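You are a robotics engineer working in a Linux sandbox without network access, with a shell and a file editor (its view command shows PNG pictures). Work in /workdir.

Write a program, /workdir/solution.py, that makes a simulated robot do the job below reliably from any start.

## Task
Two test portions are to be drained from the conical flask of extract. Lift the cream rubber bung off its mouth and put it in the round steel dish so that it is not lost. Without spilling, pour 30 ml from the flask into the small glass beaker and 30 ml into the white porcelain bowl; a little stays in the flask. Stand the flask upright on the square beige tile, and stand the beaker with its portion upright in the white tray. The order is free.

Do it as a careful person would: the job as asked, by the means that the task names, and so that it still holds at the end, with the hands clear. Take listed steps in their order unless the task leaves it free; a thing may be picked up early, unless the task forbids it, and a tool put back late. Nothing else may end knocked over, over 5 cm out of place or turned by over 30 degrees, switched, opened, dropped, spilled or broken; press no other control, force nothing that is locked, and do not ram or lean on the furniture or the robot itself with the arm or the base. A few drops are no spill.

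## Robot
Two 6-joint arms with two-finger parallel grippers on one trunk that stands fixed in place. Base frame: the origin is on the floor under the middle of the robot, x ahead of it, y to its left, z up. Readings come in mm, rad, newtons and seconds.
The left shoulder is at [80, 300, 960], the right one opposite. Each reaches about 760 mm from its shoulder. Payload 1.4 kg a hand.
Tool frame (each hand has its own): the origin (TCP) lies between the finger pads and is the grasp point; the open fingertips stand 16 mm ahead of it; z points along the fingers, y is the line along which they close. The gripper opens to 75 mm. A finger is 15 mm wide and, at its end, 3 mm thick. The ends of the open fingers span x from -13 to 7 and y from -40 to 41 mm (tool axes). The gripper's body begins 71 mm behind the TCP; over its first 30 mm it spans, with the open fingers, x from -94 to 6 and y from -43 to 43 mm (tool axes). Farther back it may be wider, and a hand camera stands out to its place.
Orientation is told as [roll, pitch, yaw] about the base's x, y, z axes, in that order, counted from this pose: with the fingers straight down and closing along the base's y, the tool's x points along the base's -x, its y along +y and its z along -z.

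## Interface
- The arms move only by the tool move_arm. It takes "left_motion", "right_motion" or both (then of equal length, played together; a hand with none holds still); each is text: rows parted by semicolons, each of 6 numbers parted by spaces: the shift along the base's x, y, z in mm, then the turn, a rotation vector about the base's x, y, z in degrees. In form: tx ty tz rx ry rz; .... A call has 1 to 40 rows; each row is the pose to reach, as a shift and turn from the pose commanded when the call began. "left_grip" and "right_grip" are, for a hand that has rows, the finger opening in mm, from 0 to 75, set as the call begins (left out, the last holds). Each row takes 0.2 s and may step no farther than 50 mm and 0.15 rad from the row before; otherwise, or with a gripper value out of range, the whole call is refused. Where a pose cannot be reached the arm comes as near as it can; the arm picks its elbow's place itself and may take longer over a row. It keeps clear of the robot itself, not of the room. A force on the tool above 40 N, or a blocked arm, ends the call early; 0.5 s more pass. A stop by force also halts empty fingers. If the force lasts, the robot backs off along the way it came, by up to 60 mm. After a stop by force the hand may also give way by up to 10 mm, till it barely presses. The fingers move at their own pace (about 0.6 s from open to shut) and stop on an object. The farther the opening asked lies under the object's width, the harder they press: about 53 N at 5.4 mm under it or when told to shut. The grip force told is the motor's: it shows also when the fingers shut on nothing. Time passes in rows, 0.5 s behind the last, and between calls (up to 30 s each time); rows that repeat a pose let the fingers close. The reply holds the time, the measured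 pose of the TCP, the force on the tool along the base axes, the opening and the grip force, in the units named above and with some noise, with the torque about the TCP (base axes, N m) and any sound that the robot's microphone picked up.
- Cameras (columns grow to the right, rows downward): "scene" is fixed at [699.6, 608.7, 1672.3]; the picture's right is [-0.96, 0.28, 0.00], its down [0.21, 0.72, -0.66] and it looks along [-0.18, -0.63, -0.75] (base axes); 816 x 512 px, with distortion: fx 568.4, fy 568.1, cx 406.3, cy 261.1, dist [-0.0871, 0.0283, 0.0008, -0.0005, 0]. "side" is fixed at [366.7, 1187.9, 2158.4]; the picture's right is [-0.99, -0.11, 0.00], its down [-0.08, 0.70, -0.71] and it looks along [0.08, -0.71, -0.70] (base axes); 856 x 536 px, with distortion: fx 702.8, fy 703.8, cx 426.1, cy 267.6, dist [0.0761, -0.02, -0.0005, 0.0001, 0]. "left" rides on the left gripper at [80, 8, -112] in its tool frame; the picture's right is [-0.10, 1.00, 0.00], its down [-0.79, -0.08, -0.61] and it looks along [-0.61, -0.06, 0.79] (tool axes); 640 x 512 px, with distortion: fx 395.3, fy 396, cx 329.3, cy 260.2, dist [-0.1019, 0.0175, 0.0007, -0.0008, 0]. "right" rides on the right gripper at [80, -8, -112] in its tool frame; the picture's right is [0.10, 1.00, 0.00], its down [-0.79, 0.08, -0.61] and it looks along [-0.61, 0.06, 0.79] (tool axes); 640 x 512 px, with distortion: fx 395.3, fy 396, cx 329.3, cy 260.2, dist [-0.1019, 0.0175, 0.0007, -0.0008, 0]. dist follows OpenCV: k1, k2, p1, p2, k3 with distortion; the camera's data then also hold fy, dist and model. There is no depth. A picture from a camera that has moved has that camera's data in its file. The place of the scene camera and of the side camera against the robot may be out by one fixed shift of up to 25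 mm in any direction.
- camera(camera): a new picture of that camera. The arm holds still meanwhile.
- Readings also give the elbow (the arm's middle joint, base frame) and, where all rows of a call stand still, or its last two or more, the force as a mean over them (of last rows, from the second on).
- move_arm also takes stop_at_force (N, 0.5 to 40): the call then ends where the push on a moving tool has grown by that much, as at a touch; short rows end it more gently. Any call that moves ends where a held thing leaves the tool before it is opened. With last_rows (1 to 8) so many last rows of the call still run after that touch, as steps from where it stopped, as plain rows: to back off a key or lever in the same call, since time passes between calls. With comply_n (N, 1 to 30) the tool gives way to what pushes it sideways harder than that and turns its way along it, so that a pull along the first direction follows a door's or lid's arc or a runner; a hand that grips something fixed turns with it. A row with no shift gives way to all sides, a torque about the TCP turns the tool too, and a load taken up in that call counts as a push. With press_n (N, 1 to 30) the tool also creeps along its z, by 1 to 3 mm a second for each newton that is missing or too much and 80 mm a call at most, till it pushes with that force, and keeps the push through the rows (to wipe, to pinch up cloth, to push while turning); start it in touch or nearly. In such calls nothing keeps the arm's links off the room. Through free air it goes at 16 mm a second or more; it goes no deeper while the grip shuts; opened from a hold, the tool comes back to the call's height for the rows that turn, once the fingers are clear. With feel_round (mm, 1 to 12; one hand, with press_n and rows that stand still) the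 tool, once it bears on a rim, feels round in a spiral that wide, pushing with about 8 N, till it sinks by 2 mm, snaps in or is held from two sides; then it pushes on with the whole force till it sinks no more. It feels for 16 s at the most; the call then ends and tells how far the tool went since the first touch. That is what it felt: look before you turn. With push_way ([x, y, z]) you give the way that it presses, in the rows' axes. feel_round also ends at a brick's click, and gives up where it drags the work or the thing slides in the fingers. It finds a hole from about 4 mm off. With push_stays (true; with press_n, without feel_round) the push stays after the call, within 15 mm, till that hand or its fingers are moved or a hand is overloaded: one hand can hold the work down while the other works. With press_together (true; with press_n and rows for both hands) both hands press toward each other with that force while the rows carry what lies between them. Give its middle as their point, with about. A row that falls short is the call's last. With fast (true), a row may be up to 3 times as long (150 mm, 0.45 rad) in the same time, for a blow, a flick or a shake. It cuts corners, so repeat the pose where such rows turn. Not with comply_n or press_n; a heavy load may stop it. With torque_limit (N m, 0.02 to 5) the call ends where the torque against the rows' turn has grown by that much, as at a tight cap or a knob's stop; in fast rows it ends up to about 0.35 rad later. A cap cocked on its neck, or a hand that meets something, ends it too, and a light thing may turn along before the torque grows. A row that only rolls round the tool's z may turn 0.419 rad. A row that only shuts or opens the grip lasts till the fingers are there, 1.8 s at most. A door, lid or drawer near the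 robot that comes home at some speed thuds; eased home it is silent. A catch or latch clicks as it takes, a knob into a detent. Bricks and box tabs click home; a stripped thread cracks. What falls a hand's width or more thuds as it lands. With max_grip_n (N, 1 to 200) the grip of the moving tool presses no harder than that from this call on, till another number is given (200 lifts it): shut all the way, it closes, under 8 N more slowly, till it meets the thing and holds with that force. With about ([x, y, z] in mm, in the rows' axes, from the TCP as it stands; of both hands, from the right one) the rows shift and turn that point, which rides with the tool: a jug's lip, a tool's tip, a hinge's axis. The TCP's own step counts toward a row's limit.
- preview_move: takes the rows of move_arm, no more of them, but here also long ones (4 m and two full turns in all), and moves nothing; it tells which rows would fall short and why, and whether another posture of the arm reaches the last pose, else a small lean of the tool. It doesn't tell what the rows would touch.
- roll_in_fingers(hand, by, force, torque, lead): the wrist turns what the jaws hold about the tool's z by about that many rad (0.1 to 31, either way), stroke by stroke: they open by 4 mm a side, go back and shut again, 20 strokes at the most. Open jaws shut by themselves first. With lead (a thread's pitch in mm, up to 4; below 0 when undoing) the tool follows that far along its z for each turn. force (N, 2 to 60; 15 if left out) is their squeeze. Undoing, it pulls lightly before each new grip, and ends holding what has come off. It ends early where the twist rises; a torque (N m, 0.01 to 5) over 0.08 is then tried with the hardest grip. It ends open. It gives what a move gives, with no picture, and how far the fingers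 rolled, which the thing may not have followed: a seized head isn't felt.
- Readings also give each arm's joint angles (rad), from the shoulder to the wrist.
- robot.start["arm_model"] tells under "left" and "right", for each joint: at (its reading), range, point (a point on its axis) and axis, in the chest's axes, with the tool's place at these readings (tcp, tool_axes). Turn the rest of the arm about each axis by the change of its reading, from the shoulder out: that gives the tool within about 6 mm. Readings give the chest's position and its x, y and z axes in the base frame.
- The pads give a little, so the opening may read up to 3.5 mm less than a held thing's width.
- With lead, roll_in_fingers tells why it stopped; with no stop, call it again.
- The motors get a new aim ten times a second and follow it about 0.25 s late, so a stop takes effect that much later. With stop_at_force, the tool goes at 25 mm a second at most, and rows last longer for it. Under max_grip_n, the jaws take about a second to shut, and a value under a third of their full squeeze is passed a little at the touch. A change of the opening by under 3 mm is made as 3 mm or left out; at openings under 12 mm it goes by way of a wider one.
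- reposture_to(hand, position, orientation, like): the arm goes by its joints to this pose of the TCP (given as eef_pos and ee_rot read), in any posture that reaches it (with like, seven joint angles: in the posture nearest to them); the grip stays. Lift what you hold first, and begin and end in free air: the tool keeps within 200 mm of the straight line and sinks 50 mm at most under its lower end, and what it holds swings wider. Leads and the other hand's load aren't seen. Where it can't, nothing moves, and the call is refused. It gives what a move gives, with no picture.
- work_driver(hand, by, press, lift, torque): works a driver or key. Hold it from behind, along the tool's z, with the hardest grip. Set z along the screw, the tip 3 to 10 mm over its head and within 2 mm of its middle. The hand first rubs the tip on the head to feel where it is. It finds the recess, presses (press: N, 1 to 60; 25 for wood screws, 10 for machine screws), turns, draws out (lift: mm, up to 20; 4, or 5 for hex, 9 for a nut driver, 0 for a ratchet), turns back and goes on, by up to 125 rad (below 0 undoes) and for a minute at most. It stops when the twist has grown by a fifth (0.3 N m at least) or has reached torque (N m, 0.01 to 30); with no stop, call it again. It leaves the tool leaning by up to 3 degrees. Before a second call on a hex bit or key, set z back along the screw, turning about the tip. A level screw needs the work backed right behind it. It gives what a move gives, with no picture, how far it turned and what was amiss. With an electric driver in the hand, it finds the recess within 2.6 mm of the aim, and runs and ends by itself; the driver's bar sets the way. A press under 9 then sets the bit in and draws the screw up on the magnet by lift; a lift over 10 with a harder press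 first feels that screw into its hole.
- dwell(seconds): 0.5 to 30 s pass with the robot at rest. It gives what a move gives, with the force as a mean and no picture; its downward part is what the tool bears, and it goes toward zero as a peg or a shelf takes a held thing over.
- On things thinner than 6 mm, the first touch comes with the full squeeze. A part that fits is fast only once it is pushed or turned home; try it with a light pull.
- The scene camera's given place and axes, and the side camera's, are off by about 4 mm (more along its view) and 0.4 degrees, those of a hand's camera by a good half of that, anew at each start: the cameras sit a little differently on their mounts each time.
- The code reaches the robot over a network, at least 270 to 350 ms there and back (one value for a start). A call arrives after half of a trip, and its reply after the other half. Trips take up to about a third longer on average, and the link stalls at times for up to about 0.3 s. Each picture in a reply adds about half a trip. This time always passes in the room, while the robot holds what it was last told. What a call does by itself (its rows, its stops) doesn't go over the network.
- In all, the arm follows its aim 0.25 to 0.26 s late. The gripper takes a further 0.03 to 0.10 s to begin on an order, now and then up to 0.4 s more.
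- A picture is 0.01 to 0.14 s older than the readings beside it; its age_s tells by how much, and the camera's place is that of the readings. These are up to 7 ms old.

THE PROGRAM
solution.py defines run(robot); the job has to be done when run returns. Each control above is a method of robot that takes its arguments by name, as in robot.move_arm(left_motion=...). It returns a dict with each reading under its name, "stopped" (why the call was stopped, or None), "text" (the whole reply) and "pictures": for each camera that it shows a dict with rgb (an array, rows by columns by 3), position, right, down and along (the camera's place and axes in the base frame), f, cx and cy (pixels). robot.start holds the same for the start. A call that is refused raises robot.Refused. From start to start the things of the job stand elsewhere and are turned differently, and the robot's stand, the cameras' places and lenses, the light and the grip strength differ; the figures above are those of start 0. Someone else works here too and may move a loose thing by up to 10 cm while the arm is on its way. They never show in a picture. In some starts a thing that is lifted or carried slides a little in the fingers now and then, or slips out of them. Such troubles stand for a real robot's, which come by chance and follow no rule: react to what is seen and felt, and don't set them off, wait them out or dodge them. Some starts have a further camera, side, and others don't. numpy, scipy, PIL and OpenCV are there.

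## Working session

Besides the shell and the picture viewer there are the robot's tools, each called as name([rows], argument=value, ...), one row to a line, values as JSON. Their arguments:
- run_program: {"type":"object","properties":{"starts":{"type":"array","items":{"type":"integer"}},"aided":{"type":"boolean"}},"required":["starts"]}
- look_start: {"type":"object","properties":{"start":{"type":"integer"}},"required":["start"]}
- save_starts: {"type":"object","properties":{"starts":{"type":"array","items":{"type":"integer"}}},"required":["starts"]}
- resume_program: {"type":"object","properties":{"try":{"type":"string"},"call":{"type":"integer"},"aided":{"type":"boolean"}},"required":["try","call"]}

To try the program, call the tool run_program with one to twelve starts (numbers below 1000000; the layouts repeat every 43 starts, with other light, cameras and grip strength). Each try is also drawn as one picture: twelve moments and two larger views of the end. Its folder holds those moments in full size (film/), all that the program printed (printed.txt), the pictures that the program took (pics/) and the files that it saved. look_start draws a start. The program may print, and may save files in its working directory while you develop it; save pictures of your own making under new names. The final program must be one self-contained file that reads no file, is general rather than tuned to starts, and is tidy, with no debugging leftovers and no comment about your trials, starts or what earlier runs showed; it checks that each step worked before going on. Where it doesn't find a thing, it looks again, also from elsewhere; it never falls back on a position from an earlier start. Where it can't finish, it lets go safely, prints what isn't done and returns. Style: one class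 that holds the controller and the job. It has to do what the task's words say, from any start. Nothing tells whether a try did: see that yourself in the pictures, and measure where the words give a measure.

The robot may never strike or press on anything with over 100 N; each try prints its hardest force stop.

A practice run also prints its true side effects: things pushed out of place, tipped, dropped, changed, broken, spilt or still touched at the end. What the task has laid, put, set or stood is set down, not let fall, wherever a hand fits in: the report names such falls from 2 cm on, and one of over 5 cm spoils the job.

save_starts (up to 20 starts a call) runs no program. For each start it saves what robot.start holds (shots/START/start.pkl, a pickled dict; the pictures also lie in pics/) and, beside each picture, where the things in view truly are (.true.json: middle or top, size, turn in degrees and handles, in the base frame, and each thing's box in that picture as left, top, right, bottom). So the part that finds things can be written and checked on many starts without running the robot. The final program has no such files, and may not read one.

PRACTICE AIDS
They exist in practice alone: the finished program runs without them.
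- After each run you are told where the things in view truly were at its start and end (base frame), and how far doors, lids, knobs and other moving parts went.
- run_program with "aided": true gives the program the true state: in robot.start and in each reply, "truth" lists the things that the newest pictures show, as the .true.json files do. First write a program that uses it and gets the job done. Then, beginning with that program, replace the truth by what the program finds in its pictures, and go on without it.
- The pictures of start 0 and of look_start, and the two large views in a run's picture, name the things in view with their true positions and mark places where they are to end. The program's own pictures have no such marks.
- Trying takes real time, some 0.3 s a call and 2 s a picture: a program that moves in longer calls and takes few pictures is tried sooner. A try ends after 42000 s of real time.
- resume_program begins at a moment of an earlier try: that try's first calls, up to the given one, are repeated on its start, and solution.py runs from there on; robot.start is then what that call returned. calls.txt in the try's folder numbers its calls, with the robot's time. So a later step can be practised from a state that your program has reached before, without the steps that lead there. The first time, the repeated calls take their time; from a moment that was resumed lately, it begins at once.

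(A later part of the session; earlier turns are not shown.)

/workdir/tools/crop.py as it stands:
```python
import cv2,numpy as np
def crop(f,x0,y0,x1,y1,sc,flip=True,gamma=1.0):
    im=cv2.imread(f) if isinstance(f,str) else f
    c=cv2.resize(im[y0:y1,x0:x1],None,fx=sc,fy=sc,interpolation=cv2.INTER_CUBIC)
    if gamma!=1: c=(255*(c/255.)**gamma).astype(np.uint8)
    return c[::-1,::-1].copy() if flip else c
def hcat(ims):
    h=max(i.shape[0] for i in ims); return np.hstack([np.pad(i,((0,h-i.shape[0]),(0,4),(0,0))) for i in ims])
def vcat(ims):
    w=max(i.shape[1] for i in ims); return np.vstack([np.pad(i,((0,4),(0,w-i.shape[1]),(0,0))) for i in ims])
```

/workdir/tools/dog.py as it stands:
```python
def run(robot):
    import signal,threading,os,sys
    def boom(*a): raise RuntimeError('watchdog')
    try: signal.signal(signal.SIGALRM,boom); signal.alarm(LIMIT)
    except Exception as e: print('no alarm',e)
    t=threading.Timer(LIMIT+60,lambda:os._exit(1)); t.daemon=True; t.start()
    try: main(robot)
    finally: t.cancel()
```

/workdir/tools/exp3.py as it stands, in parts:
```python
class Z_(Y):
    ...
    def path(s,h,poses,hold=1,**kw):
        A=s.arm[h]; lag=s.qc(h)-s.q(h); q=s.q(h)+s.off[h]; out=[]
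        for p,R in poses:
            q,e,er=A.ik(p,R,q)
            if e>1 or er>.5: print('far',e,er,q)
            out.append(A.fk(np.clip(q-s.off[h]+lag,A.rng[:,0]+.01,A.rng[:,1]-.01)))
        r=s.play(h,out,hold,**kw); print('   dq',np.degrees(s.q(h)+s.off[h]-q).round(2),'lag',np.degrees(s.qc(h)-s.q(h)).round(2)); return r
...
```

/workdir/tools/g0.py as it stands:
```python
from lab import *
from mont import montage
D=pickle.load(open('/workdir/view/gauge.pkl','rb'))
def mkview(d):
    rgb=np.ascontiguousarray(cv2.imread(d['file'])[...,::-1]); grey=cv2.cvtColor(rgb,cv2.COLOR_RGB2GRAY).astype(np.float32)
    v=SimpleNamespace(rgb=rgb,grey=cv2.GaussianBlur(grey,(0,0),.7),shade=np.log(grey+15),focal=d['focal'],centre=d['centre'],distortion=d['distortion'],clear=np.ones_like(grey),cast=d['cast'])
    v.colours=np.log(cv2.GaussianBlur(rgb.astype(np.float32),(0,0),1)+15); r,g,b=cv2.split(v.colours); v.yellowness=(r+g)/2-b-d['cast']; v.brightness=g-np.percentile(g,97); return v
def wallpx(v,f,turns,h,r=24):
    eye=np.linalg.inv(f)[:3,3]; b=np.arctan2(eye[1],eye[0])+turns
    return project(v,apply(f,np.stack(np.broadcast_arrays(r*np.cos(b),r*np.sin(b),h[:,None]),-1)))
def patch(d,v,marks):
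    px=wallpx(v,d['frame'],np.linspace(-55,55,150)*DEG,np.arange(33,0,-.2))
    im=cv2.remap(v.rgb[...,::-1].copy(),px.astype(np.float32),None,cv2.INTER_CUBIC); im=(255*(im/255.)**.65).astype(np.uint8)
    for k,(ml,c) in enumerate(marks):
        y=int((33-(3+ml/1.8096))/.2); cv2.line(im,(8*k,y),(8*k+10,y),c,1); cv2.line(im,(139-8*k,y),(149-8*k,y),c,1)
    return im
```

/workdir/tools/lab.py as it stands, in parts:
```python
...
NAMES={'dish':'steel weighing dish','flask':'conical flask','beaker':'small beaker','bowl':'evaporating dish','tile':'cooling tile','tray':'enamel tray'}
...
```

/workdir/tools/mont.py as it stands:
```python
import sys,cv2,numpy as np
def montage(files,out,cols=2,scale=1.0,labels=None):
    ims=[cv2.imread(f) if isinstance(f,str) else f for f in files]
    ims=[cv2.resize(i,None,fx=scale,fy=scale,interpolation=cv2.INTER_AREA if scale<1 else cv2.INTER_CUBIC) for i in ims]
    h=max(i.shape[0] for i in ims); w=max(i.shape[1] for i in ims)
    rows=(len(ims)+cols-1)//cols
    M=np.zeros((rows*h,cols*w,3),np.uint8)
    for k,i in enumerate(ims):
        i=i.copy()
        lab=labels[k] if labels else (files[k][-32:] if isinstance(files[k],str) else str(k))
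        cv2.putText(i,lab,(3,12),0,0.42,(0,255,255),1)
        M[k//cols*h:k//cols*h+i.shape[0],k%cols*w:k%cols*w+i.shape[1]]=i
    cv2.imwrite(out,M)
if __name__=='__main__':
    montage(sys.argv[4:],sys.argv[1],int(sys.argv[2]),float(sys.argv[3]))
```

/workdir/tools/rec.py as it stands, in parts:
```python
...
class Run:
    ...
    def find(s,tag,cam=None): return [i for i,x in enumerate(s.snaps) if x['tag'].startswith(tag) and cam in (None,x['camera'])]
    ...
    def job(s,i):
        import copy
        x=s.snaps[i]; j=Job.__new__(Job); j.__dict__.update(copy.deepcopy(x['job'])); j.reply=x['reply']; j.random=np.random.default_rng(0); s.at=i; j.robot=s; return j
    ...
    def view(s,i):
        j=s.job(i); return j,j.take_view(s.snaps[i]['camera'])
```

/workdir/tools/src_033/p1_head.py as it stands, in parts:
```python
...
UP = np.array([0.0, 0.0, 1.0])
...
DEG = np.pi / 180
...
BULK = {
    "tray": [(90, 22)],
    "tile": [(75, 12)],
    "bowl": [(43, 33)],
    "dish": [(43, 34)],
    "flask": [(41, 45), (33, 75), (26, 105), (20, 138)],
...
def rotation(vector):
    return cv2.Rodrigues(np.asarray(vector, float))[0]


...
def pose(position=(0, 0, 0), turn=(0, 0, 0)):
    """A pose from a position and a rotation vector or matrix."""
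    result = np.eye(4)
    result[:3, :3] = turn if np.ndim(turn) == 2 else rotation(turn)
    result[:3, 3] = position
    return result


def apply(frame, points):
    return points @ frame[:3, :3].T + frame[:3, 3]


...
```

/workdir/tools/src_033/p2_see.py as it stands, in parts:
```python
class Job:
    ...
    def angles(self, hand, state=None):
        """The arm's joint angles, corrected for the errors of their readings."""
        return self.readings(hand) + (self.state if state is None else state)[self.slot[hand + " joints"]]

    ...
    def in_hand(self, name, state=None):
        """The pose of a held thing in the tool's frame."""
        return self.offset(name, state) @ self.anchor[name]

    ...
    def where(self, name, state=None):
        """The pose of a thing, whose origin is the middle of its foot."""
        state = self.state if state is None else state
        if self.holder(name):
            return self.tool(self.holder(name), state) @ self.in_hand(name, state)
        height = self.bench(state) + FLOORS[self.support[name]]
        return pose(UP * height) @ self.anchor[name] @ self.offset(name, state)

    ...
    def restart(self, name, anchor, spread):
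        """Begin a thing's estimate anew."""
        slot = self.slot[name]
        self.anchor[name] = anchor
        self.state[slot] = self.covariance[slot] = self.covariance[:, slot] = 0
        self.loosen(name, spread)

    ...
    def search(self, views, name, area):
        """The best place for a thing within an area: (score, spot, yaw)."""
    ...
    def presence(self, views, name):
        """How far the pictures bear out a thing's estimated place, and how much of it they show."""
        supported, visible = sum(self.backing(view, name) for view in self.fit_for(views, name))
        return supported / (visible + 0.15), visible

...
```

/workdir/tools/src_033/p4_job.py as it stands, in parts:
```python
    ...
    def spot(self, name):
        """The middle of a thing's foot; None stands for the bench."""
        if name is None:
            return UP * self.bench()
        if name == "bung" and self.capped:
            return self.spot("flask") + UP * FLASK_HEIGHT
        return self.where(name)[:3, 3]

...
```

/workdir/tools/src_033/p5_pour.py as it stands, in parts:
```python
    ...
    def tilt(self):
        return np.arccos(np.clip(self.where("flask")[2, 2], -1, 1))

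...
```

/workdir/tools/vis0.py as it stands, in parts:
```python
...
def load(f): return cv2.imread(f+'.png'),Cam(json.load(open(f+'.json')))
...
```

View /workdir/view/a.png

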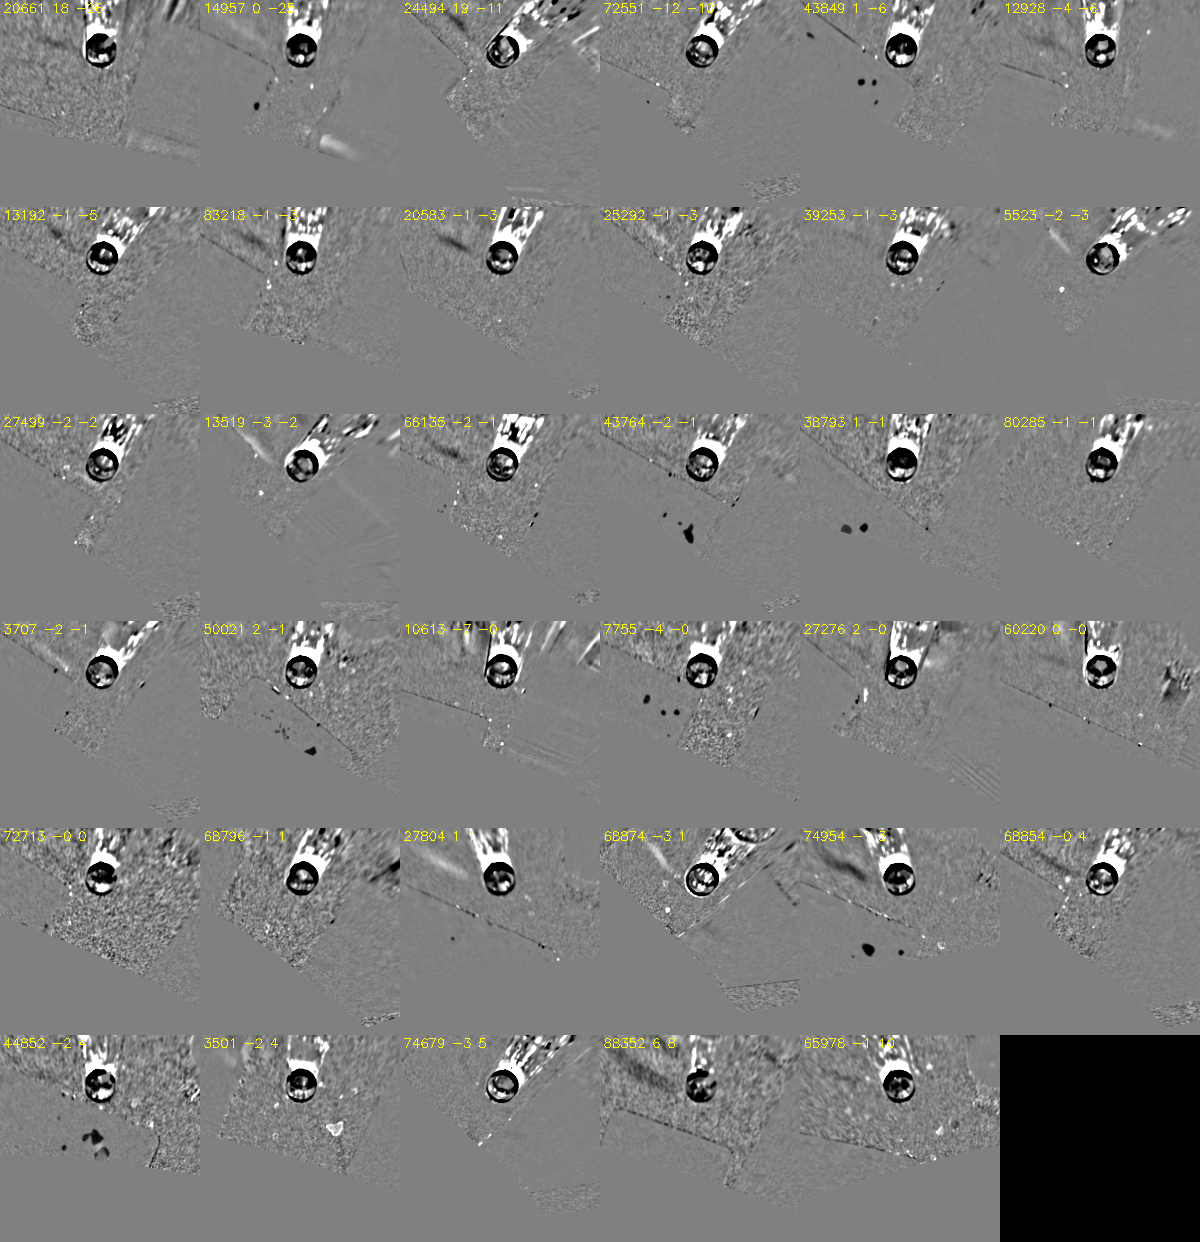

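```bash
cd /workdir; sed -n 128,150p runs/033_start65978/calls.txt | cut -c1-200; cat tools/x_job.py; cat tools/dev.py | head -70; ls runs/027_start0; grep -h -m4 -i "gauge\|measure" runs/027_start*/printed.txt | cut -c1-220 | head -30
```

```text
128 227.7 s camera
129 228.2 s camera
130 228.8 s camera
131 229.4 s camera
132 235.6 s move_arm
133 235.9 s camera
134 236.4 s camera
135 237.0 s camera
136 237.5 s camera
137 241.9 s move_arm
138 242.2 s camera
139 242.8 s camera
140 243.3 s camera
141 243.9 s camera
142 247.9 s move_arm
143 251.8 s dwell
144 252.1 s camera
145 252.7 s camera
146 253.2 s camera
147 254.8 s move_arm
148 258.6 s dwell
149 259.0 s camera
150 259.5 s camera
def script(j):
    n=layout(j.robot); j.log('layout',n)
    if n==30:
        def stand(hand,*a):
            del j.stand
            j.straight(hand,shifted(j.tool(hand),UP*25)); j.log('DROP'); j.grip(hand,60); j.grip(hand,0); j.grip(hand,75)
            j.release(hand,None); j.unsure.add('flask'); raise InterruptedError('dropped')
        j.stand=stand; j.survey(); j.unstop(); j.log(j.undone()); print(j.undone()); return
    if n==1:
        j.survey(); j.pick('right','bung'); g=j.in_hand('bung'); p=j.route('right',j.over_dish(g,j.plan_stow('right',g),65)); j.run_path('right',p[:int(len(p)*0.55)])
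        try: j.log('DROP'); j.grip('right',50); j.grip('right',0)
        except InterruptedError: pass
        j.grip('right',75); j.capped=True; del j.anchor['bung']; j.unsure.discard('bung'); j.support['bung']=None; j.withdraw('right')
        j.unstop(); j.log(j.undone()); print(j.undone()); return
    j.work()


# ======================= development harness
import json,pickle,time,copy,traceback,os
NAMES={'dish':'steel weighing dish','flask':'conical flask','beaker':'small beaker','bowl':'evaporating dish','tile':'cooling tile','tray':'enamel tray','bung':'rubber bung'}
class Rec:
    def __init__(s,robot):
        s.r=robot; s.start=robot.start; s.Refused=getattr(robot,'Refused',Exception); s.calls=[]; s.npic=0; s.truth={}; s.t=0; s.note(s.start)
        if len(s.start.get('pictures',{}))<3: s.start=pickle.load(open('/workdir/shots/0/start.pkl','rb'))
    def note(s,r):
        for t in r.get('truth') or []: s.truth[t['name']]=t
        s.t=r.get('t',s.t)
    def __getattr__(s,name):
        f=getattr(s.r,name)
        def g(**k):
            if len(s.calls)>1500: raise SystemExit('too many calls')
            r=f(**k); s.note(r); s.npic+=name=='camera'
            s.calls.append((name,k,{a:({c:{x:y for x,y in p.items() if x!='rgb'} for c,p in b.items()} if a=='pictures' else b) for a,b in r.items()},time.time())); return r
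        return g
def layout(robot):
    T={t['name']:t for t in robot.start.get('truth') or []}
    for n in range(40):
        for t in json.load(open(f'/workdir/shots/{n}/pics/000_scene.true.json'))['things']:
            if t['name']=='conical flask' and 'conical flask' in T and np.linalg.norm(np.subtract(t['centre'],T[t['name']]['centre']))<2: return n
class Dev(Job):
    def __init__(s,robot):
        Job.__init__(s,robot); s.snaps=[]; s.logf=open('log.txt','w'); s.t0=time.time(); s.depth=0; s.tag=''
    def log(s,*a):
        print('%4d %6.1f #%d p%d'%(time.time()-s.t0,s.robot.t,len(s.robot.calls),s.robot.npic),' '*s.depth,*a,file=s.logf,flush=True)
    def take_view(s,camera):
        v=Job.take_view(s,camera)
        s.snaps.append(dict(k=s.robot.npic,call=len(s.robot.calls),camera=camera,tag=s.tag,t=s.robot.t,truth=copy.deepcopy(s.robot.truth),
            job=copy.deepcopy({k:x for k,x in s.__dict__.items() if k not in('robot','snaps','logf','reply','random') and not callable(x)}),reply={k:x for k,x in s.reply.items() if k!='pictures'}))
        return v
    def errors(s):
        out=''
        for n in s.anchor:
            t=s.robot.truth.get(NAMES[n])
            if t:
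                F=s.where(n); c=apply(F,UP*BULK[n][-1][1]/2); out+=' %s%s'%(n[:2]+n[-1],(c-t['centre']).round().astype(int).tolist())
                if s.holder(n): out+=' tilt %.1f/%s'%(np.degrees(np.arccos(F[2,2])),t.get('tilt'))
        return out.replace(', ',',')
    def look(s,*h):
        V=Job.look(s,*h); held=[(x,a) for x,a in s.arms.items() if a.held]
        s.log('look',''.join(x[0] for x in h),s.errors(),'|',' '.join('%s %.2f'%(n[:2]+n[-1],s.presence(V,n)[0]) for n in s.anchor),*['slip %.1f'%slippage(a.grip,s.in_hand(a.held)) for x,a in held]); return V
    def gauge(s,v):
        t=s.tilt()/DEG if s.holder('flask') else 0; s.tag='gauge %s %.1f'%(v,t); k=len(s.snaps)
        try: r=super().gauge(v)
        finally: s.tag=''
        x=''; T=s.robot.truth.get(NAMES['flask']); V=s.robot.truth.get(NAMES[v])
        if T and V and t>60:
            F=s.where('flask'); d=F[:3,2]*[1,1,0]; d/=np.linalg.norm(d); m=np.subtract(T['centre'],V['centre'])+69*F[:3,2]; x='lip %d %d %d'%(m@d,np.cross(d,m)[2],m[2]-16.5-BULK[v][0][1]/2)
        s.log('GAUGE',v,'%.1f/%s'%(t,T and T.get('tilt')),'%.1f'%r,'est %.1f'%s.portions[v],'snap',k,x); return r
    def attempt(s,step):
        def g():
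            try: step()
            except InterruptedError as e: s.log('TROUBLE',e); raise
        Job.attempt(g)
    def send(s,hand,aims,**o):
        r=Job.send(s,hand,aims,**o)
        if not r: s.log('SHORT',s.reply['stopped'],[k for k in s.reply if 'reach' in k])
        return r
    def save(s): pickle.dump(dict(snaps=s.snaps,calls=s.robot.calls),open('rec.pkl','wb'))
def traced(cls,names):
    for nm in names:
        def mk(nm,f):
            def g(s,*a,**k):
                s.depth+=1
                try: r=f(s,*a,**k)
                finally: s.depth-=1
calls.txt
film
film.png
log.txt
pics
printed.txt
rec.pkl
solution.py
```

```bash
cd /workdir; cat tools/rec.py tools/replay.py tools/mk.sh; sed -n 1,40p tools/lab.py
```

```text
from lab import *
from mont import montage
from crop import *
class Run:
    def __init__(s,name):
        s.dir='/workdir/runs/'+name; R=pickle.load(open(s.dir+'/rec.pkl','rb')); s.snaps=R['snaps']; s.calls=R['calls']
        s.files=sorted(glob.glob(s.dir+'/pics/*.png'),key=lambda f:int(os.path.basename(f).split('_')[0]))
        s.files=[f for f in s.files if not os.path.basename(f).startswith('000_')]
    def find(s,tag,cam=None): return [i for i,x in enumerate(s.snaps) if x['tag'].startswith(tag) and cam in (None,x['camera'])]
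    def file(s,i): return s.files[s.snaps[i]['k']-1]
    def job(s,i):
        import copy
        x=s.snaps[i]; j=Job.__new__(Job); j.__dict__.update(copy.deepcopy(x['job'])); j.reply=x['reply']; j.random=np.random.default_rng(0); s.at=i; j.robot=s; return j
    def camera(s,camera):
        i=s.at
        while s.snaps[i]['camera']!=camera: i+=1
        d=dict(s.calls[s.snaps[i]['call']-1][2]['pictures'][camera]); d['rgb']=cv2.imread(s.file(i))[...,::-1]; s.at=i; return dict(pictures={camera:d})
    def view(s,i):
        j=s.job(i); return j,j.take_view(s.snaps[i]['camera'])
import sys; sys.path.insert(0,'/workdir/tools')
from t_search import *
import glob
class Rep:
    """pictures and readings of a calibration run"""
    def __init__(s,n):
        s.start=pickle.load(open(f'/workdir/shots/{n}/start.pkl','rb')); s.rec=pickle.load(open('/workdir/view/cal.pkl','rb'))[n]; s.k=0
    def camera(s,camera):
        r=s.rec[s.k] if s.rec[s.k]['h']==camera else next(r for r in s.rec if r['h']==camera)
        d=json.load(open(r['f']+'.json')); d['rgb']=cv2.imread(r['f']+'.png')[...,::-1]; return dict(pictures={camera:d})
cd /workdir; (cat src/p*.py tools/dev.py $1; echo "LIMIT=$2"; cat tools/dog.py) > solution.py
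import sys,os,json,pickle,time,numpy as np,cv2,glob
sys.path.insert(0,'/workdir/tools')
src=''.join(open(f).read() for f in sorted(glob.glob('/workdir/src/p*.py'))); exec(compile(src,'sol','exec'))
NAMES={'dish':'steel weighing dish','flask':'conical flask','beaker':'small beaker','bowl':'evaporating dish','tile':'cooling tile','tray':'enamel tray'}
def truth(n):
    T={}
    for c in ('left','right','side','scene'):
        f=f'/workdir/shots/{n}/pics/000_{c}.true.json'
        if os.path.exists(f):
            for t in json.load(open(f))['things']: T[t['name']]=t
    return {k:np.array([*T[v]['centre'][:2],np.radians(T[v]['yaw'])]) for k,v in NAMES.items() if v in T}
class Rob:
    def __init__(s,n): s.start=pickle.load(open(f'/workdir/shots/{n}/start.pkl','rb'))
    def camera(s,camera): return dict(pictures={camera:s.start['pictures'][camera]})
def known(n,rob=None):
    j=Job(rob or Rob(n)); X=truth(n)
    for a in X: j.put(a,X[a],X[a][2],.5); j.unsure.discard(a)
    return j,X
```

```bash
cd /workdir/tools; export OMP_NUM_THREADS=1 OPENBLAS_NUM_THREADS=1; grep -h "GAUGE\|take_position" ../runs/027_start0/log.txt | cut -c1-200 | awk 'NR%3==1' | head -16; for d in ../runs/019_* ../runs/020_* ../runs/027_*; do echo -n "$(basename $d):$(grep -c 'lip' $d/log.txt 2>/dev/null) "; done; echo; sed -n 70,90p dev.py
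```

```text
 238  132.3 #83 p52    take_position beaker -> . (vessel='beaker', heading=(2.192877139834085), side=0.8726646259971648, rise=0, fall=(8.169934771778344), flaw=(0.2042483692944586), 
 691  158.1 #98 p63    GAUGE beaker 91.0/90 0.0 est 0.0 snap 62 lip -13 0 13
1126  164.9 #103 p66    GAUGE beaker 92.6/92 18.9 est 0.0 snap 65 lip -12 0 11
1565  171.8 #108 p69    GAUGE beaker 94.2/94 24.0 est 18.9 snap 68 lip -12 0 11
1903  178.6 #113 p72    GAUGE beaker 94.7/94 30.6 est 23.1 snap 71 lip -12 0 12
2046  195.5 #119 p75    GAUGE beaker 9.6/10 29.7 est 30.6 snap 74 
2485  240.1 #144 p93    GAUGE bowl 96.0/95 0.0 est 0.0 snap 92 lip -18 1 2
2922  247.0 #149 p96    GAUGE bowl 97.2/96 0.0 est 2.0 snap 95 lip -18 0 3
3381  254.0 #154 p99    GAUGE bowl 99.1/98 0.0 est 2.0 snap 98 lip -18 0 3
3804  261.0 #159 p102    GAUGE bowl 100.3/99 0.0 est 2.0 snap 101 lip -18 0 3
4213  267.9 #164 p105    GAUGE bowl 102.2/101 12.4 est 7.6 snap 104 lip -17 0 4
4408  271.0 #168 p108    GAUGE bowl 102.5/101 0.0 est 24.6 snap 107 lip -16 -1 4
4503  271.0 #171 p111    GAUGE bowl 102.5/101 0.0 est 24.6 snap 110 lip -16 -1 4
4595  271.0 #174 p114    GAUGE bowl 102.5/101 0.0 est 24.6 snap 113 lip -16 -1 4
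4778  280.6 #179 p117    GAUGE bowl 104.3/103 44.5 est 10.7 snap 116 lip -16 0 2
4831  295.3 #185 p120    GAUGE bowl 0.3/2 38.3 est 46.2 snap 119 
019_start111:8 019_start44:49 019_start51:49 019_start61:5 019_start64:5 019_start65:52 019_start68:11 019_start71:46 019_start73:8 019_start74:51 019_start76:47 019_start80:45 020_start116:6 020_start142:43 020_start154:55 020_start197:51 020_start87:4 020_start98:44 020_start99:45 027_start0:52 027_start10:51 027_start14:63 027_start20:46 027_start22:44 027_start28217:58 027_start29:47 027_start29086:55 027_start3:60 027_start34:51 027_start37:49 027_start42:66 
                finally: s.depth-=1
                x=''
                if a and isinstance(a[0],str) and a[0] in HANDS:
                    T=s.tool(a[0]); x='%s dip %.0f w %.1f'%(T[:3,3].round().astype(int).tolist(),-np.degrees(np.arcsin(T[2,2])),s.opening(a[0]))
                    if len(a)>1 and np.shape(a[1])==(4,4): e=gap(a[1],T); x+=' err %s %.1f'%(e[:3].round(1).tolist(),np.degrees(np.linalg.norm(e[3:])))
                if nm=='take_position' and r: x=str(r)[9:].replace('np.float64','').split('path')[0]
                s.log(nm,*[y for y in a if isinstance(y,str)],'->',round(float(r),1) if isinstance(r,(float,np.floating)) else r if isinstance(r,(bool,np.bool_,type(None))) else '.',x); return r
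            return g
        if hasattr(cls,nm): setattr(cls,nm,mk(nm,getattr(cls,nm)))
traced(Dev,['travel','straight','settle','reach_for','grip','pick','stand','lower','set_down','locate','look_again','stow_bung','tip','arrange','shift_thing','survey','pour','take_position','carry'])
def main(robot):
    job=(WRAP(Dev) if 'WRAP' in globals() else Dev)(Rec(robot))
    try: script(job)
    except Exception: job.log(traceback.format_exc()); print(traceback.format_exc()[-600:])
    finally: job.log('end'); job.save()
```

```bash
cd /workdir/tools; export OMP_NUM_THREADS=1 OPENBLAS_NUM_THREADS=1; cat > h31.py <<'E'
from rec import *
import re
for d in sorted(glob.glob('/workdir/runs/027_*')+glob.glob('/workdir/runs/020_*')+glob.glob('/workdir/runs/019_*')):
    if not os.path.exists(d+'/rec.pkl'): continue
    R=Run(os.path.basename(d)); log=open(d+'/log.txt').read()
    for ves in ('beaker','bowl'):
        G=[i for i in R.find('gauge '+ves) if float(R.snaps[i]['tag'].split()[2])>80]
        m=re.search(r"take_position %s -> .*heading=\(?([-\d.]+)\)?, side=\(?([-\d.]+)\)?, rise=(\d+), fall=\(?([-\d.]+)"%ves,log)
        if len(G)<6 or not m: continue
        head,side,rise,fall=map(float,m.groups()); A=rotation(UP*head)
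        def lip(i):
            j=R.job(i); F=j.where('flask'); dn=F[:3,2]*F[2,2]-UP; dn/=np.linalg.norm(dn)
            e=(apply(F,UP*138)+16.5*dn-j.spot(ves)-UP*BULK[ves][0][1])@A
            T=R.snaps[i]['truth']; t=(np.subtract(T[NAMES['flask']]['centre'],T[NAMES[ves]]['centre'])+69*F[:3,2]+16.5*dn-UP*BULK[ves][0][1]/2)@A
            return 'est %3.0f %2.0f %2.0f true %3.0f %2.0f %2.0f (%.1f/%s)'%(*e,*t,j.tilt()/DEG,T[NAMES['flask']].get('tilt'))
        j=R.job(G[0])
        print(os.path.basename(d).ljust(15),ves[:4],j.spot(ves)[:2].round().astype(int),'s%d r%d f%2d'%(round(side/DEG),rise,fall),lip(G[0]),'->',lip(G[-1]),j.angles('right').round(2))
E
python h31.py | sort -k2,2 -s
```

```text
027_start0      beak [572  71] s50 r0 f 8 est -13  1 13 true -14  0 13 (91.0/90) -> est -14  1 12 true -14 -1 13 (94.7/94) [ 0.77  1.    1.11  0.21  2.18 -1.47]
027_start3      beak [627  84] s70 r0 f14 est -12 -1 15 true -13 -1 11 (90.8/90) -> est -12 -2 22 true -13 -2 19 (95.2/95) [ 0.72  1.14  1.08 -0.27  2.12 -1.48]
027_start0      bowl [501 -54] s40 r0 f 6 est -19  3  3 true -20  1  3 (96.0/95) -> est -20  2  4 true -21  1  3 (104.3/103) [ 0.67  0.67  1.89 -0.11  2.16 -1.59]
027_start3      bowl [486   8] s50 r0 f 6 est -18  1  5 true -20  0  3 (96.2/95) -> est -19  1  5 true -20 -0  4 (103.2/102) [ 0.68  0.64  2.04 -0.48  1.75 -1.79]
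019_start44     beak [518  60] s40 r0 f 5 est -13  0  5 true -14 -0  6 (91.3/90) -> est -12 -0  9 true -13 -1 10 (96.5/96) [ 0.8   0.83  1.29  0.43  2.06 -1.32]
019_start51     beak [527  19] s40 r0 f 5 est -12  0  5 true -12 -4  4 (91.2/90) -> est -13 -0  7 true -13 -5  6 (97.3/96) [ 0.7   0.69  1.56  0.2   1.92 -1.56]
019_start65     beak [488  67] s40 r0 f 6 est -13  0  6 true -14  0  7 (91.1/90) -> est -14 -1  8 true -15 -1  9 (96.3/96) [ 0.89  0.86  1.25  0.53  2.23 -1.22]
019_start71     beak [557  47] s50 r0 f11 est -13 -1 14 true -13  2 15 (91.0/91) -> est -12 -0 13 true -12  2 13 (95.5/95) [ 0.79  1.12  0.87  0.53  2.37 -1.17]
019_start74     beak [477 289] s70 r0 f10 est -12 -1 16 true -13  0 16 (90.7/90) -> est -13 -3 19 true -13 -1 19 (96.4/96) [ 1.02  1.21  0.93 -0.22  1.81 -1.52]
019_start76     beak [516  86] s40 r0 f 5 est -12  0  5 true -15  0  9 (91.2/90) -> est -11 -1  8 true -13 -2 12 (96.8/96) [ 0.83  0.88  1.19  0.47  2.06 -1.32]
019_start80     beak [514 -35] s40 r0 f 5 est -13  1  6 true -12 -2  4 (91.1/91) -> est -12  1  6 true -12 -2  4 (96.2/96) [ 0.68  0.62  1.73  0.11  2.09 -1.53]
020_start98     beak [606  85] s50 r0 f 9 est -11  1  3 true -12 -1  4 (91.3/91) -> est -13 -1  8 true -13 -2  8 (96.4/96) [ 0.66  0.94  1.16  0.17  1.69 -1.54]
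020_start99     beak [550 115] s50 r0 f 6 est -12 -1  8 true -12 -0  6 (91.0/92) -> est -12 -2  9 true -12 -2  7 (94.5/95) [ 0.82  0.94  1.16  0.24  1.99 -1.33]
027_start10     beak [490  68] s40 r0 f 5 est -12 -1  8 true -14 -0  8 (90.6/91) -> est -10 -1  8 true -13 -0  8 (93.7/94) [ 0.85  0.81  1.35  0.4   2.1  -1.3 ]
027_start14     beak [559 111] s60 r0 f12 est -12  1 12 true -13  1 15 (90.8/91) -> est -12  0 16 true -12  0 18 (94.6/94) [ 0.83  1.02  1.18 -0.04  2.19 -1.44]
027_start20     beak [598  57] s60 r0 f10 est -13  1  9 true -13  0 11 (91.1/91) -> est -13  0 12 true -12 -1 14 (94.1/94) [ 0.71  0.96  1.31 -0.13  2.07 -1.47]
027_start22     beak [491  66] s40 r0 f 8 est -12  0 12 true -14  1 12 (90.8/91) -> est -12 -1 14 true -14 -1 13 (93.7/94) [ 0.89  0.88  1.22  0.54  2.26 -1.22]
027_start29     beak [522  61] s40 r0 f 6 est -11  0  8 true -12 -1  8 (91.1/90) -> est -11 -1  9 true -12 -2 10 (95.2/94) [ 0.81  0.86  1.23  0.47  2.09 -1.31]
027_start34     beak [513 126] s50 r0 f 8 est -12  1 12 true -13 -0  9 (91.0/91) -> est -11 -1 16 true -13 -3 13 (94.7/94) [ 0.92  1.    1.06  0.39  2.24 -1.24]
027_start37     beak [513 -32] s40 r0 f 6 est -12  0  6 true -13 -1  6 (90.8/90) -> est -12  1  5 true -13 -0  5 (95.4/95) [ 0.68  0.61  1.75  0.1   2.07 -1.53]
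027_start42     beak [608 126] s50 r0 f 9 est -11 -0 11 true -12 -4  9 (90.9/90) -> est -12 -3 12 true -12 -6 11 (94.7/94) [ 0.76  1.2   0.64  0.48  1.89 -1.35]
019_start44     bowl [510 -32] s40 r0 f 5 est -19  2  5 true -18  1  5 (98.7/99) -> est -20  0  6 true -20  0  7 (102.4/103) [ 0.66  0.65  1.87 -0.1   2.02 -1.64]
019_start51     bowl [493 -86] s60 r0 f 6 est -19  1 10 true -20 -2  9 (98.3/98) -> est -19  0 10 true -20 -2 11 (102.4/102) [ 0.44  0.6   2.38 -0.95  1.5  -1.91]
019_start65     bowl [499 -34] s50 r5 f11 est -20  1  9 true -21  2 11 (98.8/99) -> est -20  1 12 true -22  2 14 (102.6/103) [ 0.73  0.68  1.98 -0.37  2.25 -1.55]
019_start71     bowl [561 -58] s50 r0 f12 est -19  0 12 true -20  2 12 (97.6/97) -> est -20  2 14 true -21  4 16 (102.7/103) [ 0.56  0.83  1.79 -0.45  2.   -1.78]
019_start74     bowl [475 180] s50 r0 f 7 est -19  1  6 true -19  2  7 (98.3/98) -> est -20  0  5 true -20  1  6 (102.3/102) [ 0.91  0.94  1.39 -0.07  1.76 -1.66]
019_start76     bowl [511 -97] s50 r0 f 7 est -18 -1 11 true -19 -4 13 (98.3/99) -> est -19 -3 12 true -18 -5 14 (101.4/102) [ 0.59  0.6   2.1  -0.42  2.11 -1.57]
019_start80     bowl [ 491 -144] s50 r0 f 9 est -19  1  8 true -20  0  7 (98.4/98) -> est -19  1 12 true -20 -1 10 (102.9/103) [ 0.5   0.55  2.34 -0.72  2.04 -1.77]
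020_start98     bowl [573  -1] s50 r0 f 5 est -20 -0  5 true -20 -1  6 (98.5/99) -> est -20 -0  6 true -19 -1  7 (101.9/102) [ 0.53  0.75  1.75 -0.26  1.57 -1.83]
020_start99     bowl [630  33] s60 r0 f 9 est -19 -0 10 true -20 -0  8 (96.8/97) -> est -19 -2 11 true -20 -3 10 (101.4/102) [ 0.62  1.    1.38 -0.28  1.94 -1.59]
027_start10     bowl [510 -29] s50 r0 f 7 est -18  2  8 true -20  4  8 (94.5/95) -> est -20  3  6 true -21  5  6 (100.1/100) [ 0.68  0.68  1.94 -0.32  2.06 -1.54]
027_start14     bowl [551  -3] s40 r0 f 6 est -18  2  6 true -19  3  7 (95.1/95) -> est -18 -0 10 true -19  1 11 (100.7/100) [ 0.67  0.85  1.5   0.09  2.08 -1.58]
027_start20     bowl [483 -24] s50 r0 f 6 est -20  1  5 true -20  1  5 (94.9/94) -> est -20  0  7 true -20  0  8 (101.2/100) [ 0.62  0.59  2.14 -0.51  1.75 -1.76]
027_start22     bowl [501 -35] s50 r0 f12 est -19  1 11 true -20  0 11 (94.6/95) -> est -20  1 14 true -21  1 14 (100.4/101) [ 0.73  0.69  1.94 -0.32  2.22 -1.5 ]
027_start29     bowl [524 -58] s40 r0 f 6 est -19  1  8 true -20 -0  8 (95.9/95) -> est -20 -0  8 true -21 -1  7 (101.7/101) [ 0.6   0.64  1.86 -0.07  1.97 -1.63]
027_start34     bowl [488 -23] s40 r0 f 7 est -20  1  7 true -20  2  7 (96.0/97) -> est -20  0  7 true -20  2  5 (100.3/101) [ 0.72  0.63  1.9  -0.09  2.06 -1.59]
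027_start37     bowl [ 490 -140] s50 r0 f 8 est -19  1  9 true -22 -1  8 (96.3/96) -> est -19  0 13 true -22 -2 12 (102.5/102) [ 0.49  0.55  2.32 -0.68  2.   -1.75]
027_start42     bowl [484  76] s40 r0 f 6 est -19  1  7 true -20 -1  6 (91.1/91) -> est -22  1  2 true -23 -2 -0 (98.8/100) [ 0.75  0.69  1.66  0.08  1.62 -1.64]
020_start142    beak [549 117] s50 r0 f 6 est -13 -0  8 true -12  0  6 (91.1/91) -> est -11 -0  9 true -12 -0  7 (95.5/96) [ 0.83  0.97  1.1   0.29  2.04 -1.32]
020_start154    beak [680  62] s70 r0 f11 est -12 -1 13 true -14  2 15 (91.0/91) -> est -12 -1 16 true -13  1 18 (95.3/95) [ 0.61  1.18  0.99 -0.23  1.97 -1.5 ]
020_start197    beak [703  59] s70 r0 f11 est -12  1  9 true -13  1 11 (91.0/91) -> est -13 -1 15 true -14  0 16 (95.5/96) [ 0.58  1.2   0.94 -0.22  1.83 -1.52]
020_start142    bowl [629  35] s60 r0 f 8 est -19  1  8 true -18 -2  5 (97.3/96) -> est -19 -1  9 true -19 -3  7 (103.3/102) [ 0.54  0.99  1.44 -0.37  1.62 -1.77]
020_start154    bowl [557  30] s50 r0 f 5 est -19  0  5 true -24  4  7 (97.5/95) -> est -19 -1  7 true -23  3 10 (104.3/102) [ 0.59  0.8   1.69 -0.27  1.64 -1.83]
020_start197    bowl [557  31] s50 r0 f 7 est -20  0  8 true -19  1  8 (97.9/98) -> est -19 -1  9 true -19  1  9 (102.8/103) [ 0.64  0.76  1.69 -0.18  1.73 -1.64]
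027_start28217  beak [505  81] s40 r0 f 5 est -12  0  8 true -14  2  9 (90.9/90) -> est -12  0  9 true -14  1 11 (95.0/95) [ 0.85  0.85  1.25  0.45  2.09 -1.31]
027_start29086  beak [549 165] s60 r0 f10 est -13 -2 14 true -13 -3 15 (90.9/91) -> est -11 -2 16 true -12 -3 18 (95.4/95) [ 0.92  1.18  0.81  0.24  2.27 -1.29]
027_start28217  bowl [489 -51] s60 r0 f10 est -19  1  8 true -19  3  9 (96.0/96) -> est -20 -0 13 true -20  2 12 (101.8/102) [ 0.62  0.63  2.28 -0.86  1.87 -1.71]
027_start29086  bowl [525  29] s40 r0 f 6 est -19  0  8 true -21 -1  7 (96.6/96) -> est -20 -0  8 true -22 -2  7 (102.0/101) [ 0.73  0.79  1.6   0.04  2.   -1.63]
```

```bash
cd /workdir/tools; export OMP_NUM_THREADS=1 OPENBLAS_NUM_THREADS=1; grep -n -A14 "def dose" src_029/p5_pour.py | head -24; cat > h32.py <<'E'
from g0 import *
for ves in ('beaker','bowl'):
  A=[];y=[];E=[]
  for run in ('029','031','033'):
    D=pickle.load(open('/workdir/view/gauge%s.pkl'%run,'rb'))
    for w in sorted({d['name'] for d in D}):
        L=[d for d in D if d['name']==w and d['ves']==ves]; r=[];R=None
        for i in range(0,len(L),3):
            m=np.median([d['old'] for d in L[i:i+3]])
            if L[i]['rest']: R=m; break
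            r.append(m)
        if R is None or R<20 or len(r)<3: continue
        u=2.3*(ves=='bowl' and run!='029'); s=[np.clip(.7*(30-x-u),1.5,9) for x in r]
        for i in range(1,len(r)-1):
            if r[i]>14: A.append([s[i],s[i-1],1,min(r[i]-r[i-1],10)]); y.append(r[i+1]-r[i])
        E.append((r[-3],r[-2],s[-2],r[-1],R))
  A=np.array(A);y=np.array(y);E=np.array(E)
  for cols in ([0,1],[0,2],[0,1,2],[0,2,3]):
      c=np.linalg.lstsq(A[:,cols],y,rcond=None)[0]; print(ves,cols,c.round(2),(A[:,cols]@c-y).std().round(2))
  print('rest-last',(E[:,4]-E[:,3]).mean().round(2),(E[:,4]-E[:,3]).std().round(2),'rest',E[:,4].mean().round(1),E[:,4].std().round(1))
  print(' | '.join('%.0f %.0f (%.1f) %.0f R%.0f'%tuple(e) for e in E[np.argsort(E[:,1])]))
E
python h32.py
cat > h33.py <<'E'
from rec import *
for d in sorted(glob.glob('/workdir/runs/027_*')+glob.glob('/workdir/runs/020_*')):
    if not os.path.exists(d+'/rec.pkl'): continue
    R=Run(os.path.basename(d)); o=[]
    for i,x in enumerate(R.snaps[:-1]):
        if x['camera']=='right' and x['job']['arms']['right'].held=='flask':
            j=R.job(i)
            if j.tilt()>50*DEG:
                j,v=R.view(i); a=j.presence([v],'flask'); k=R.job(i+1); j.state=k.state; j.anchor=k.anchor; b=j.presence([v],'flask')
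                g=j.in_hand('flask'); c=[]
                for t,z in ((6,0),(-6,0),(0,5)):
                    j.restart('flask',pose([0,0,z],[0,t*DEG,0])@g,[1]*6); c.append(j.presence([v],'flask')[0])
                o.append('%.0f: %.2f %.2f v%.1f (%.2f %.2f %.2f)'%(R.job(i).tilt()/DEG,a[0],b[0],b[1],*c))
    print(d[-9:],' | '.join(o[:4]))
E
python h33.py
```

```text
154:    def dose(self, plan):
155-        """Tip on until the vessel holds a portion, in steps that shrink with what is missing."""
156-        vessel = plan.vessel
157-        tilt = min(self.brink + 0.4 * (PORTION - self.portions[vessel]) / YIELD - DEG, MOST_TILT[vessel])
158-        tipped = self.tip(plan, tilt, 10)
159-        for _ in range(20):
160-            self.brink = self.tilt()
161-            self.portions[vessel] = self.measure(vessel)
162-            missing = PORTION - self.portions[vessel]
163-            step = min(np.clip(0.7 * missing, 1.5, 9) / YIELD, MOST_TILT[vessel] - tilt)
164-            if missing < 0.8 or not tipped or step < 0.1 * DEG or not self.tip_on(plan, tilt, step):
165-                return
166-            tilt += step
167-
168-    def pour(self, vessel):
beaker [0, 1] [0.85 0.06] 1.83
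beaker [0, 2] [0.74 1.11] 1.76
beaker [0, 1, 2] [ 0.91 -0.22  1.9 ] 1.72
beaker [0, 2, 3] [ 1.06  1.96 -0.34] 1.55
rest-last -1.16 0.79 rest 29.8 1.5
0 23 (4.9) 31 R29 | 17 23 (4.9) 30 R29 | 18 24 (4.2) 30 R29 | 23 24 (4.2) 30 R29 | 19 25 (3.6) 30 R29 | 21 25 (3.6) 30 R28 | 25 25 (3.6) 31 R29 | 19 25 (3.2) 31 R28 | 28 26 (2.9) 33 R32 | 26 26 (2.9) 30 R30 | 23 26 (2.9) 31 R30 | 22 27 (2.3) 30 R28 | 22 27 (2.3) 30 R28 | 29 27 (1.9) 33 R33 | 22 27 (1.9) 31 R30 | 25 27 (1.9) 30 R29 | 29 28 (1.6) 34 R33 | 30 28 (1.5) 32 R31 | 23 28 (1.5) 30 R31 | 26 28 (1.5) 30 R28 | 25 28 (1.5) 30 R28 | 24 29 (1.5) 31 R30 | 28 29 (1.5) 31 R31 | 21 29 (1.5) 32 R31 | 28 29 (1.5) 30 R30 | 26 29 (1.5) 31 R30 | 23 29 (1.5) 31 R28 | 24 29 (1.5) 32 R30 | 26 29 (1.5) 32 R31 | 26 29 (1.5) 31 R32 | 25 29 (1.5) 31 R31 | 23 29 (1.5) 32 R31 | 23 30 (1.5) 31 R30
bowl [0, 1] [0.49 0.57] 2.37
bowl [0, 2] [0.62 4.07] 2.24
bowl [0, 1, 2] [0.62 0.   4.07] 2.24
bowl [0, 2, 3] [0.57 2.84 0.19] 2.2
rest-last 0.82 1.53 rest 31.4 2.0
7 17 (7.8) 27 R28 | 9 17 (7.3) 28 R30 | 6 18 (8.7) 30 R31 | 9 18 (8.7) 30 R29 | 10 19 (6.0) 31 R31 | 9 19 (5.9) 31 R30 | 9 19 (7.4) 32 R33 | 11 19 (5.7) 28 R30 | 10 20 (5.5) 28 R30 | 12 20 (7.1) 31 R32 | 12 21 (6.6) 30 R33 | 11 21 (4.3) 28 R29 | 12 22 (4.2) 28 R30 | 11 22 (4.1) 29 R30 | 11 22 (4.0) 29 R29 | 13 22 (4.0) 30 R32 | 17 23 (3.5) 32 R30 | 12 23 (3.3) 28 R27 | 18 23 (3.0) 31 R31 | 20 24 (4.4) 30 R33 | 14 24 (4.3) 32 R33 | 15 24 (2.6) 31 R30 | 18 24 (4.1) 30 R32 | 15 25 (2.0) 32 R34 | 20 25 (1.8) 33 R36 | 17 26 (1.5) 28 R32 | 18 26 (1.5) 31 R32 | 17 26 (1.5) 34 R31 | 19 27 (1.5) 30 R30 | 25 27 (1.5) 32 R33 | 26 28 (1.5) 32 R33 | 25 29 (1.5) 35 R32 | 22 29 (1.5) 35 R35 | 22 30 (1.5) 34 R34
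_start116 
_start142 61: 0.47 0.52 v0.5 (0.28 0.36 0.22) | 78: 0.56 0.58 v0.5 (0.45 0.43 0.29) | 67: 0.46 0.44 v0.6 (0.36 0.49 0.32) | 83: 0.51 0.48 v0.6 (0.22 0.42 0.32)
_start154 62: 0.44 0.46 v0.6 (0.25 0.37 0.23) | 77: 0.49 0.57 v0.6 (0.40 0.42 0.41) | 67: 0.28 0.41 v0.6 (0.29 0.32 0.31) | 83: 0.28 0.51 v0.6 (0.25 0.35 0.19)
_start197 61: 0.34 0.36 v0.5 (0.32 0.23 0.13) | 77: 0.33 0.44 v0.5 (0.41 0.29 0.35) | 67: 0.30 0.40 v0.5 (0.29 0.39 0.19) | 83: 0.37 0.39 v0.5 (0.24 0.38 0.27)
0_start87 
0_start98 62: 0.47 0.51 v0.5 (0.41 0.36 0.34) | 77: 0.40 0.43 v0.5 (0.23 0.40 0.40) | 68: 0.23 0.25 v0.5 (0.23 0.24 0.26) | 84: 0.53 0.52 v0.5 (0.36 0.35 0.32)
0_start99 61: 0.35 0.39 v0.5 (0.42 0.30 0.41) | 78: 0.31 0.55 v0.5 (0.49 0.30 0.26) | 66: 0.40 0.42 v0.5 (0.29 0.30 0.29) | 83: 0.34 0.56 v0.5 (0.25 0.41 0.30)
27_start0 62: 0.28 0.57 v0.6 (0.43 0.41 0.30) | 78: 0.27 0.43 v0.6 (0.30 0.45 0.32) | 67: 0.67 0.70 v0.6 (0.38 0.46 0.24) | 83: 0.58 0.60 v0.6 (0.42 0.41 0.22)
7_start10 62: 0.45 0.46 v0.6 (0.41 0.47 0.32) | 78: 0.35 0.35 v0.6 (0.22 0.31 0.29) | 66: 0.29 0.44 v0.6 (0.35 0.31 0.25) | 82: 0.51 0.66 v0.5 (0.35 0.55 0.36)
7_start14 62: 0.28 0.41 v0.6 (0.48 0.43 0.41) | 78: 0.52 0.49 v0.6 (0.41 0.50 0.29) | 66: 0.55 0.57 v0.6 (0.34 0.39 0.29) | 83: 0.70 0.69 v0.6 (0.46 0.51 0.28)
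7_start20 62: 0.53 0.57 v0.6 (0.37 0.49 0.29) | 78: 0.53 0.55 v0.6 (0.37 0.44 0.29) | 66: 0.31 0.34 v0.6 (0.29 0.37 0.26) | 82: 0.37 0.51 v0.6 (0.41 0.41 0.29)
7_start22 62: 0.64 0.68 v0.6 (0.49 0.52 0.34) | 78: 0.28 0.30 v0.6 (0.26 0.43 0.27) | 66: 0.33 0.35 v0.5 (0.28 0.30 0.41) | 82: 0.53 0.58 v0.5 (0.41 0.44 0.37)
tart28217 62: 0.68 0.71 v0.6 (0.50 0.45 0.27) | 78: 0.47 0.47 v0.6 (0.35 0.47 0.28) | 67: 0.46 0.52 v0.6 (0.45 0.50 0.33) | 83: 0.54 0.58 v0.6 (0.46 0.42 0.29)
7_start29 62: 0.72 0.74 v0.5 (0.52 0.54 0.34) | 78: 0.72 0.74 v0.6 (0.49 0.58 0.29) | 67: 0.74 0.75 v0.6 (0.46 0.51 0.26) | 83: 0.53 0.53 v0.6 (0.35 0.33 0.25)
tart29086 62: 0.57 0.60 v0.5 (0.44 0.39 0.24) | 78: 0.56 0.57 v0.5 (0.51 0.49 0.31) | 68: 0.60 0.60 v0.5 (0.39 0.43 0.22) | 83: 0.42 0.42 v0.5 (0.30 0.35 0.21)
27_start3 62: 0.59 0.59 v0.6 (0.35 0.43 0.29) | 78: 0.59 0.63 v0.6 (0.38 0.47 0.32) | 67: 0.56 0.59 v0.6 (0.41 0.44 0.25) | 83: 0.41 0.45 v0.6 (0.33 0.32 0.24)
7_start34 62: 0.41 0.45 v0.5 (0.32 0.50 0.27) | 78: 0.44 0.48 v0.5 (0.36 0.42 0.22) | 67: 0.58 0.62 v0.5 (0.39 0.38 0.32) | 83: 0.51 0.54 v0.5 (0.43 0.38 0.29)
7_start37 62: 0.76 0.76 v0.5 (0.54 0.54 0.28) | 78: 0.77 0.77 v0.5 (0.49 0.58 0.31) | 67: 0.73 0.71 v0.5 (0.46 0.53 0.28) | 83: 0.53 0.54 v0.5 (0.34 0.41 0.25)
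7_start42 62: 0.26 0.39 v0.5 (0.25 0.33 0.27) | 78: 0.18 0.20 v0.5 (0.14 0.34 0.25) | 67: 0.26 0.30 v0.5 (0.25 0.29 0.26) | 83: 0.35 0.36 v0.5 (0.32 0.34 0.29)
```

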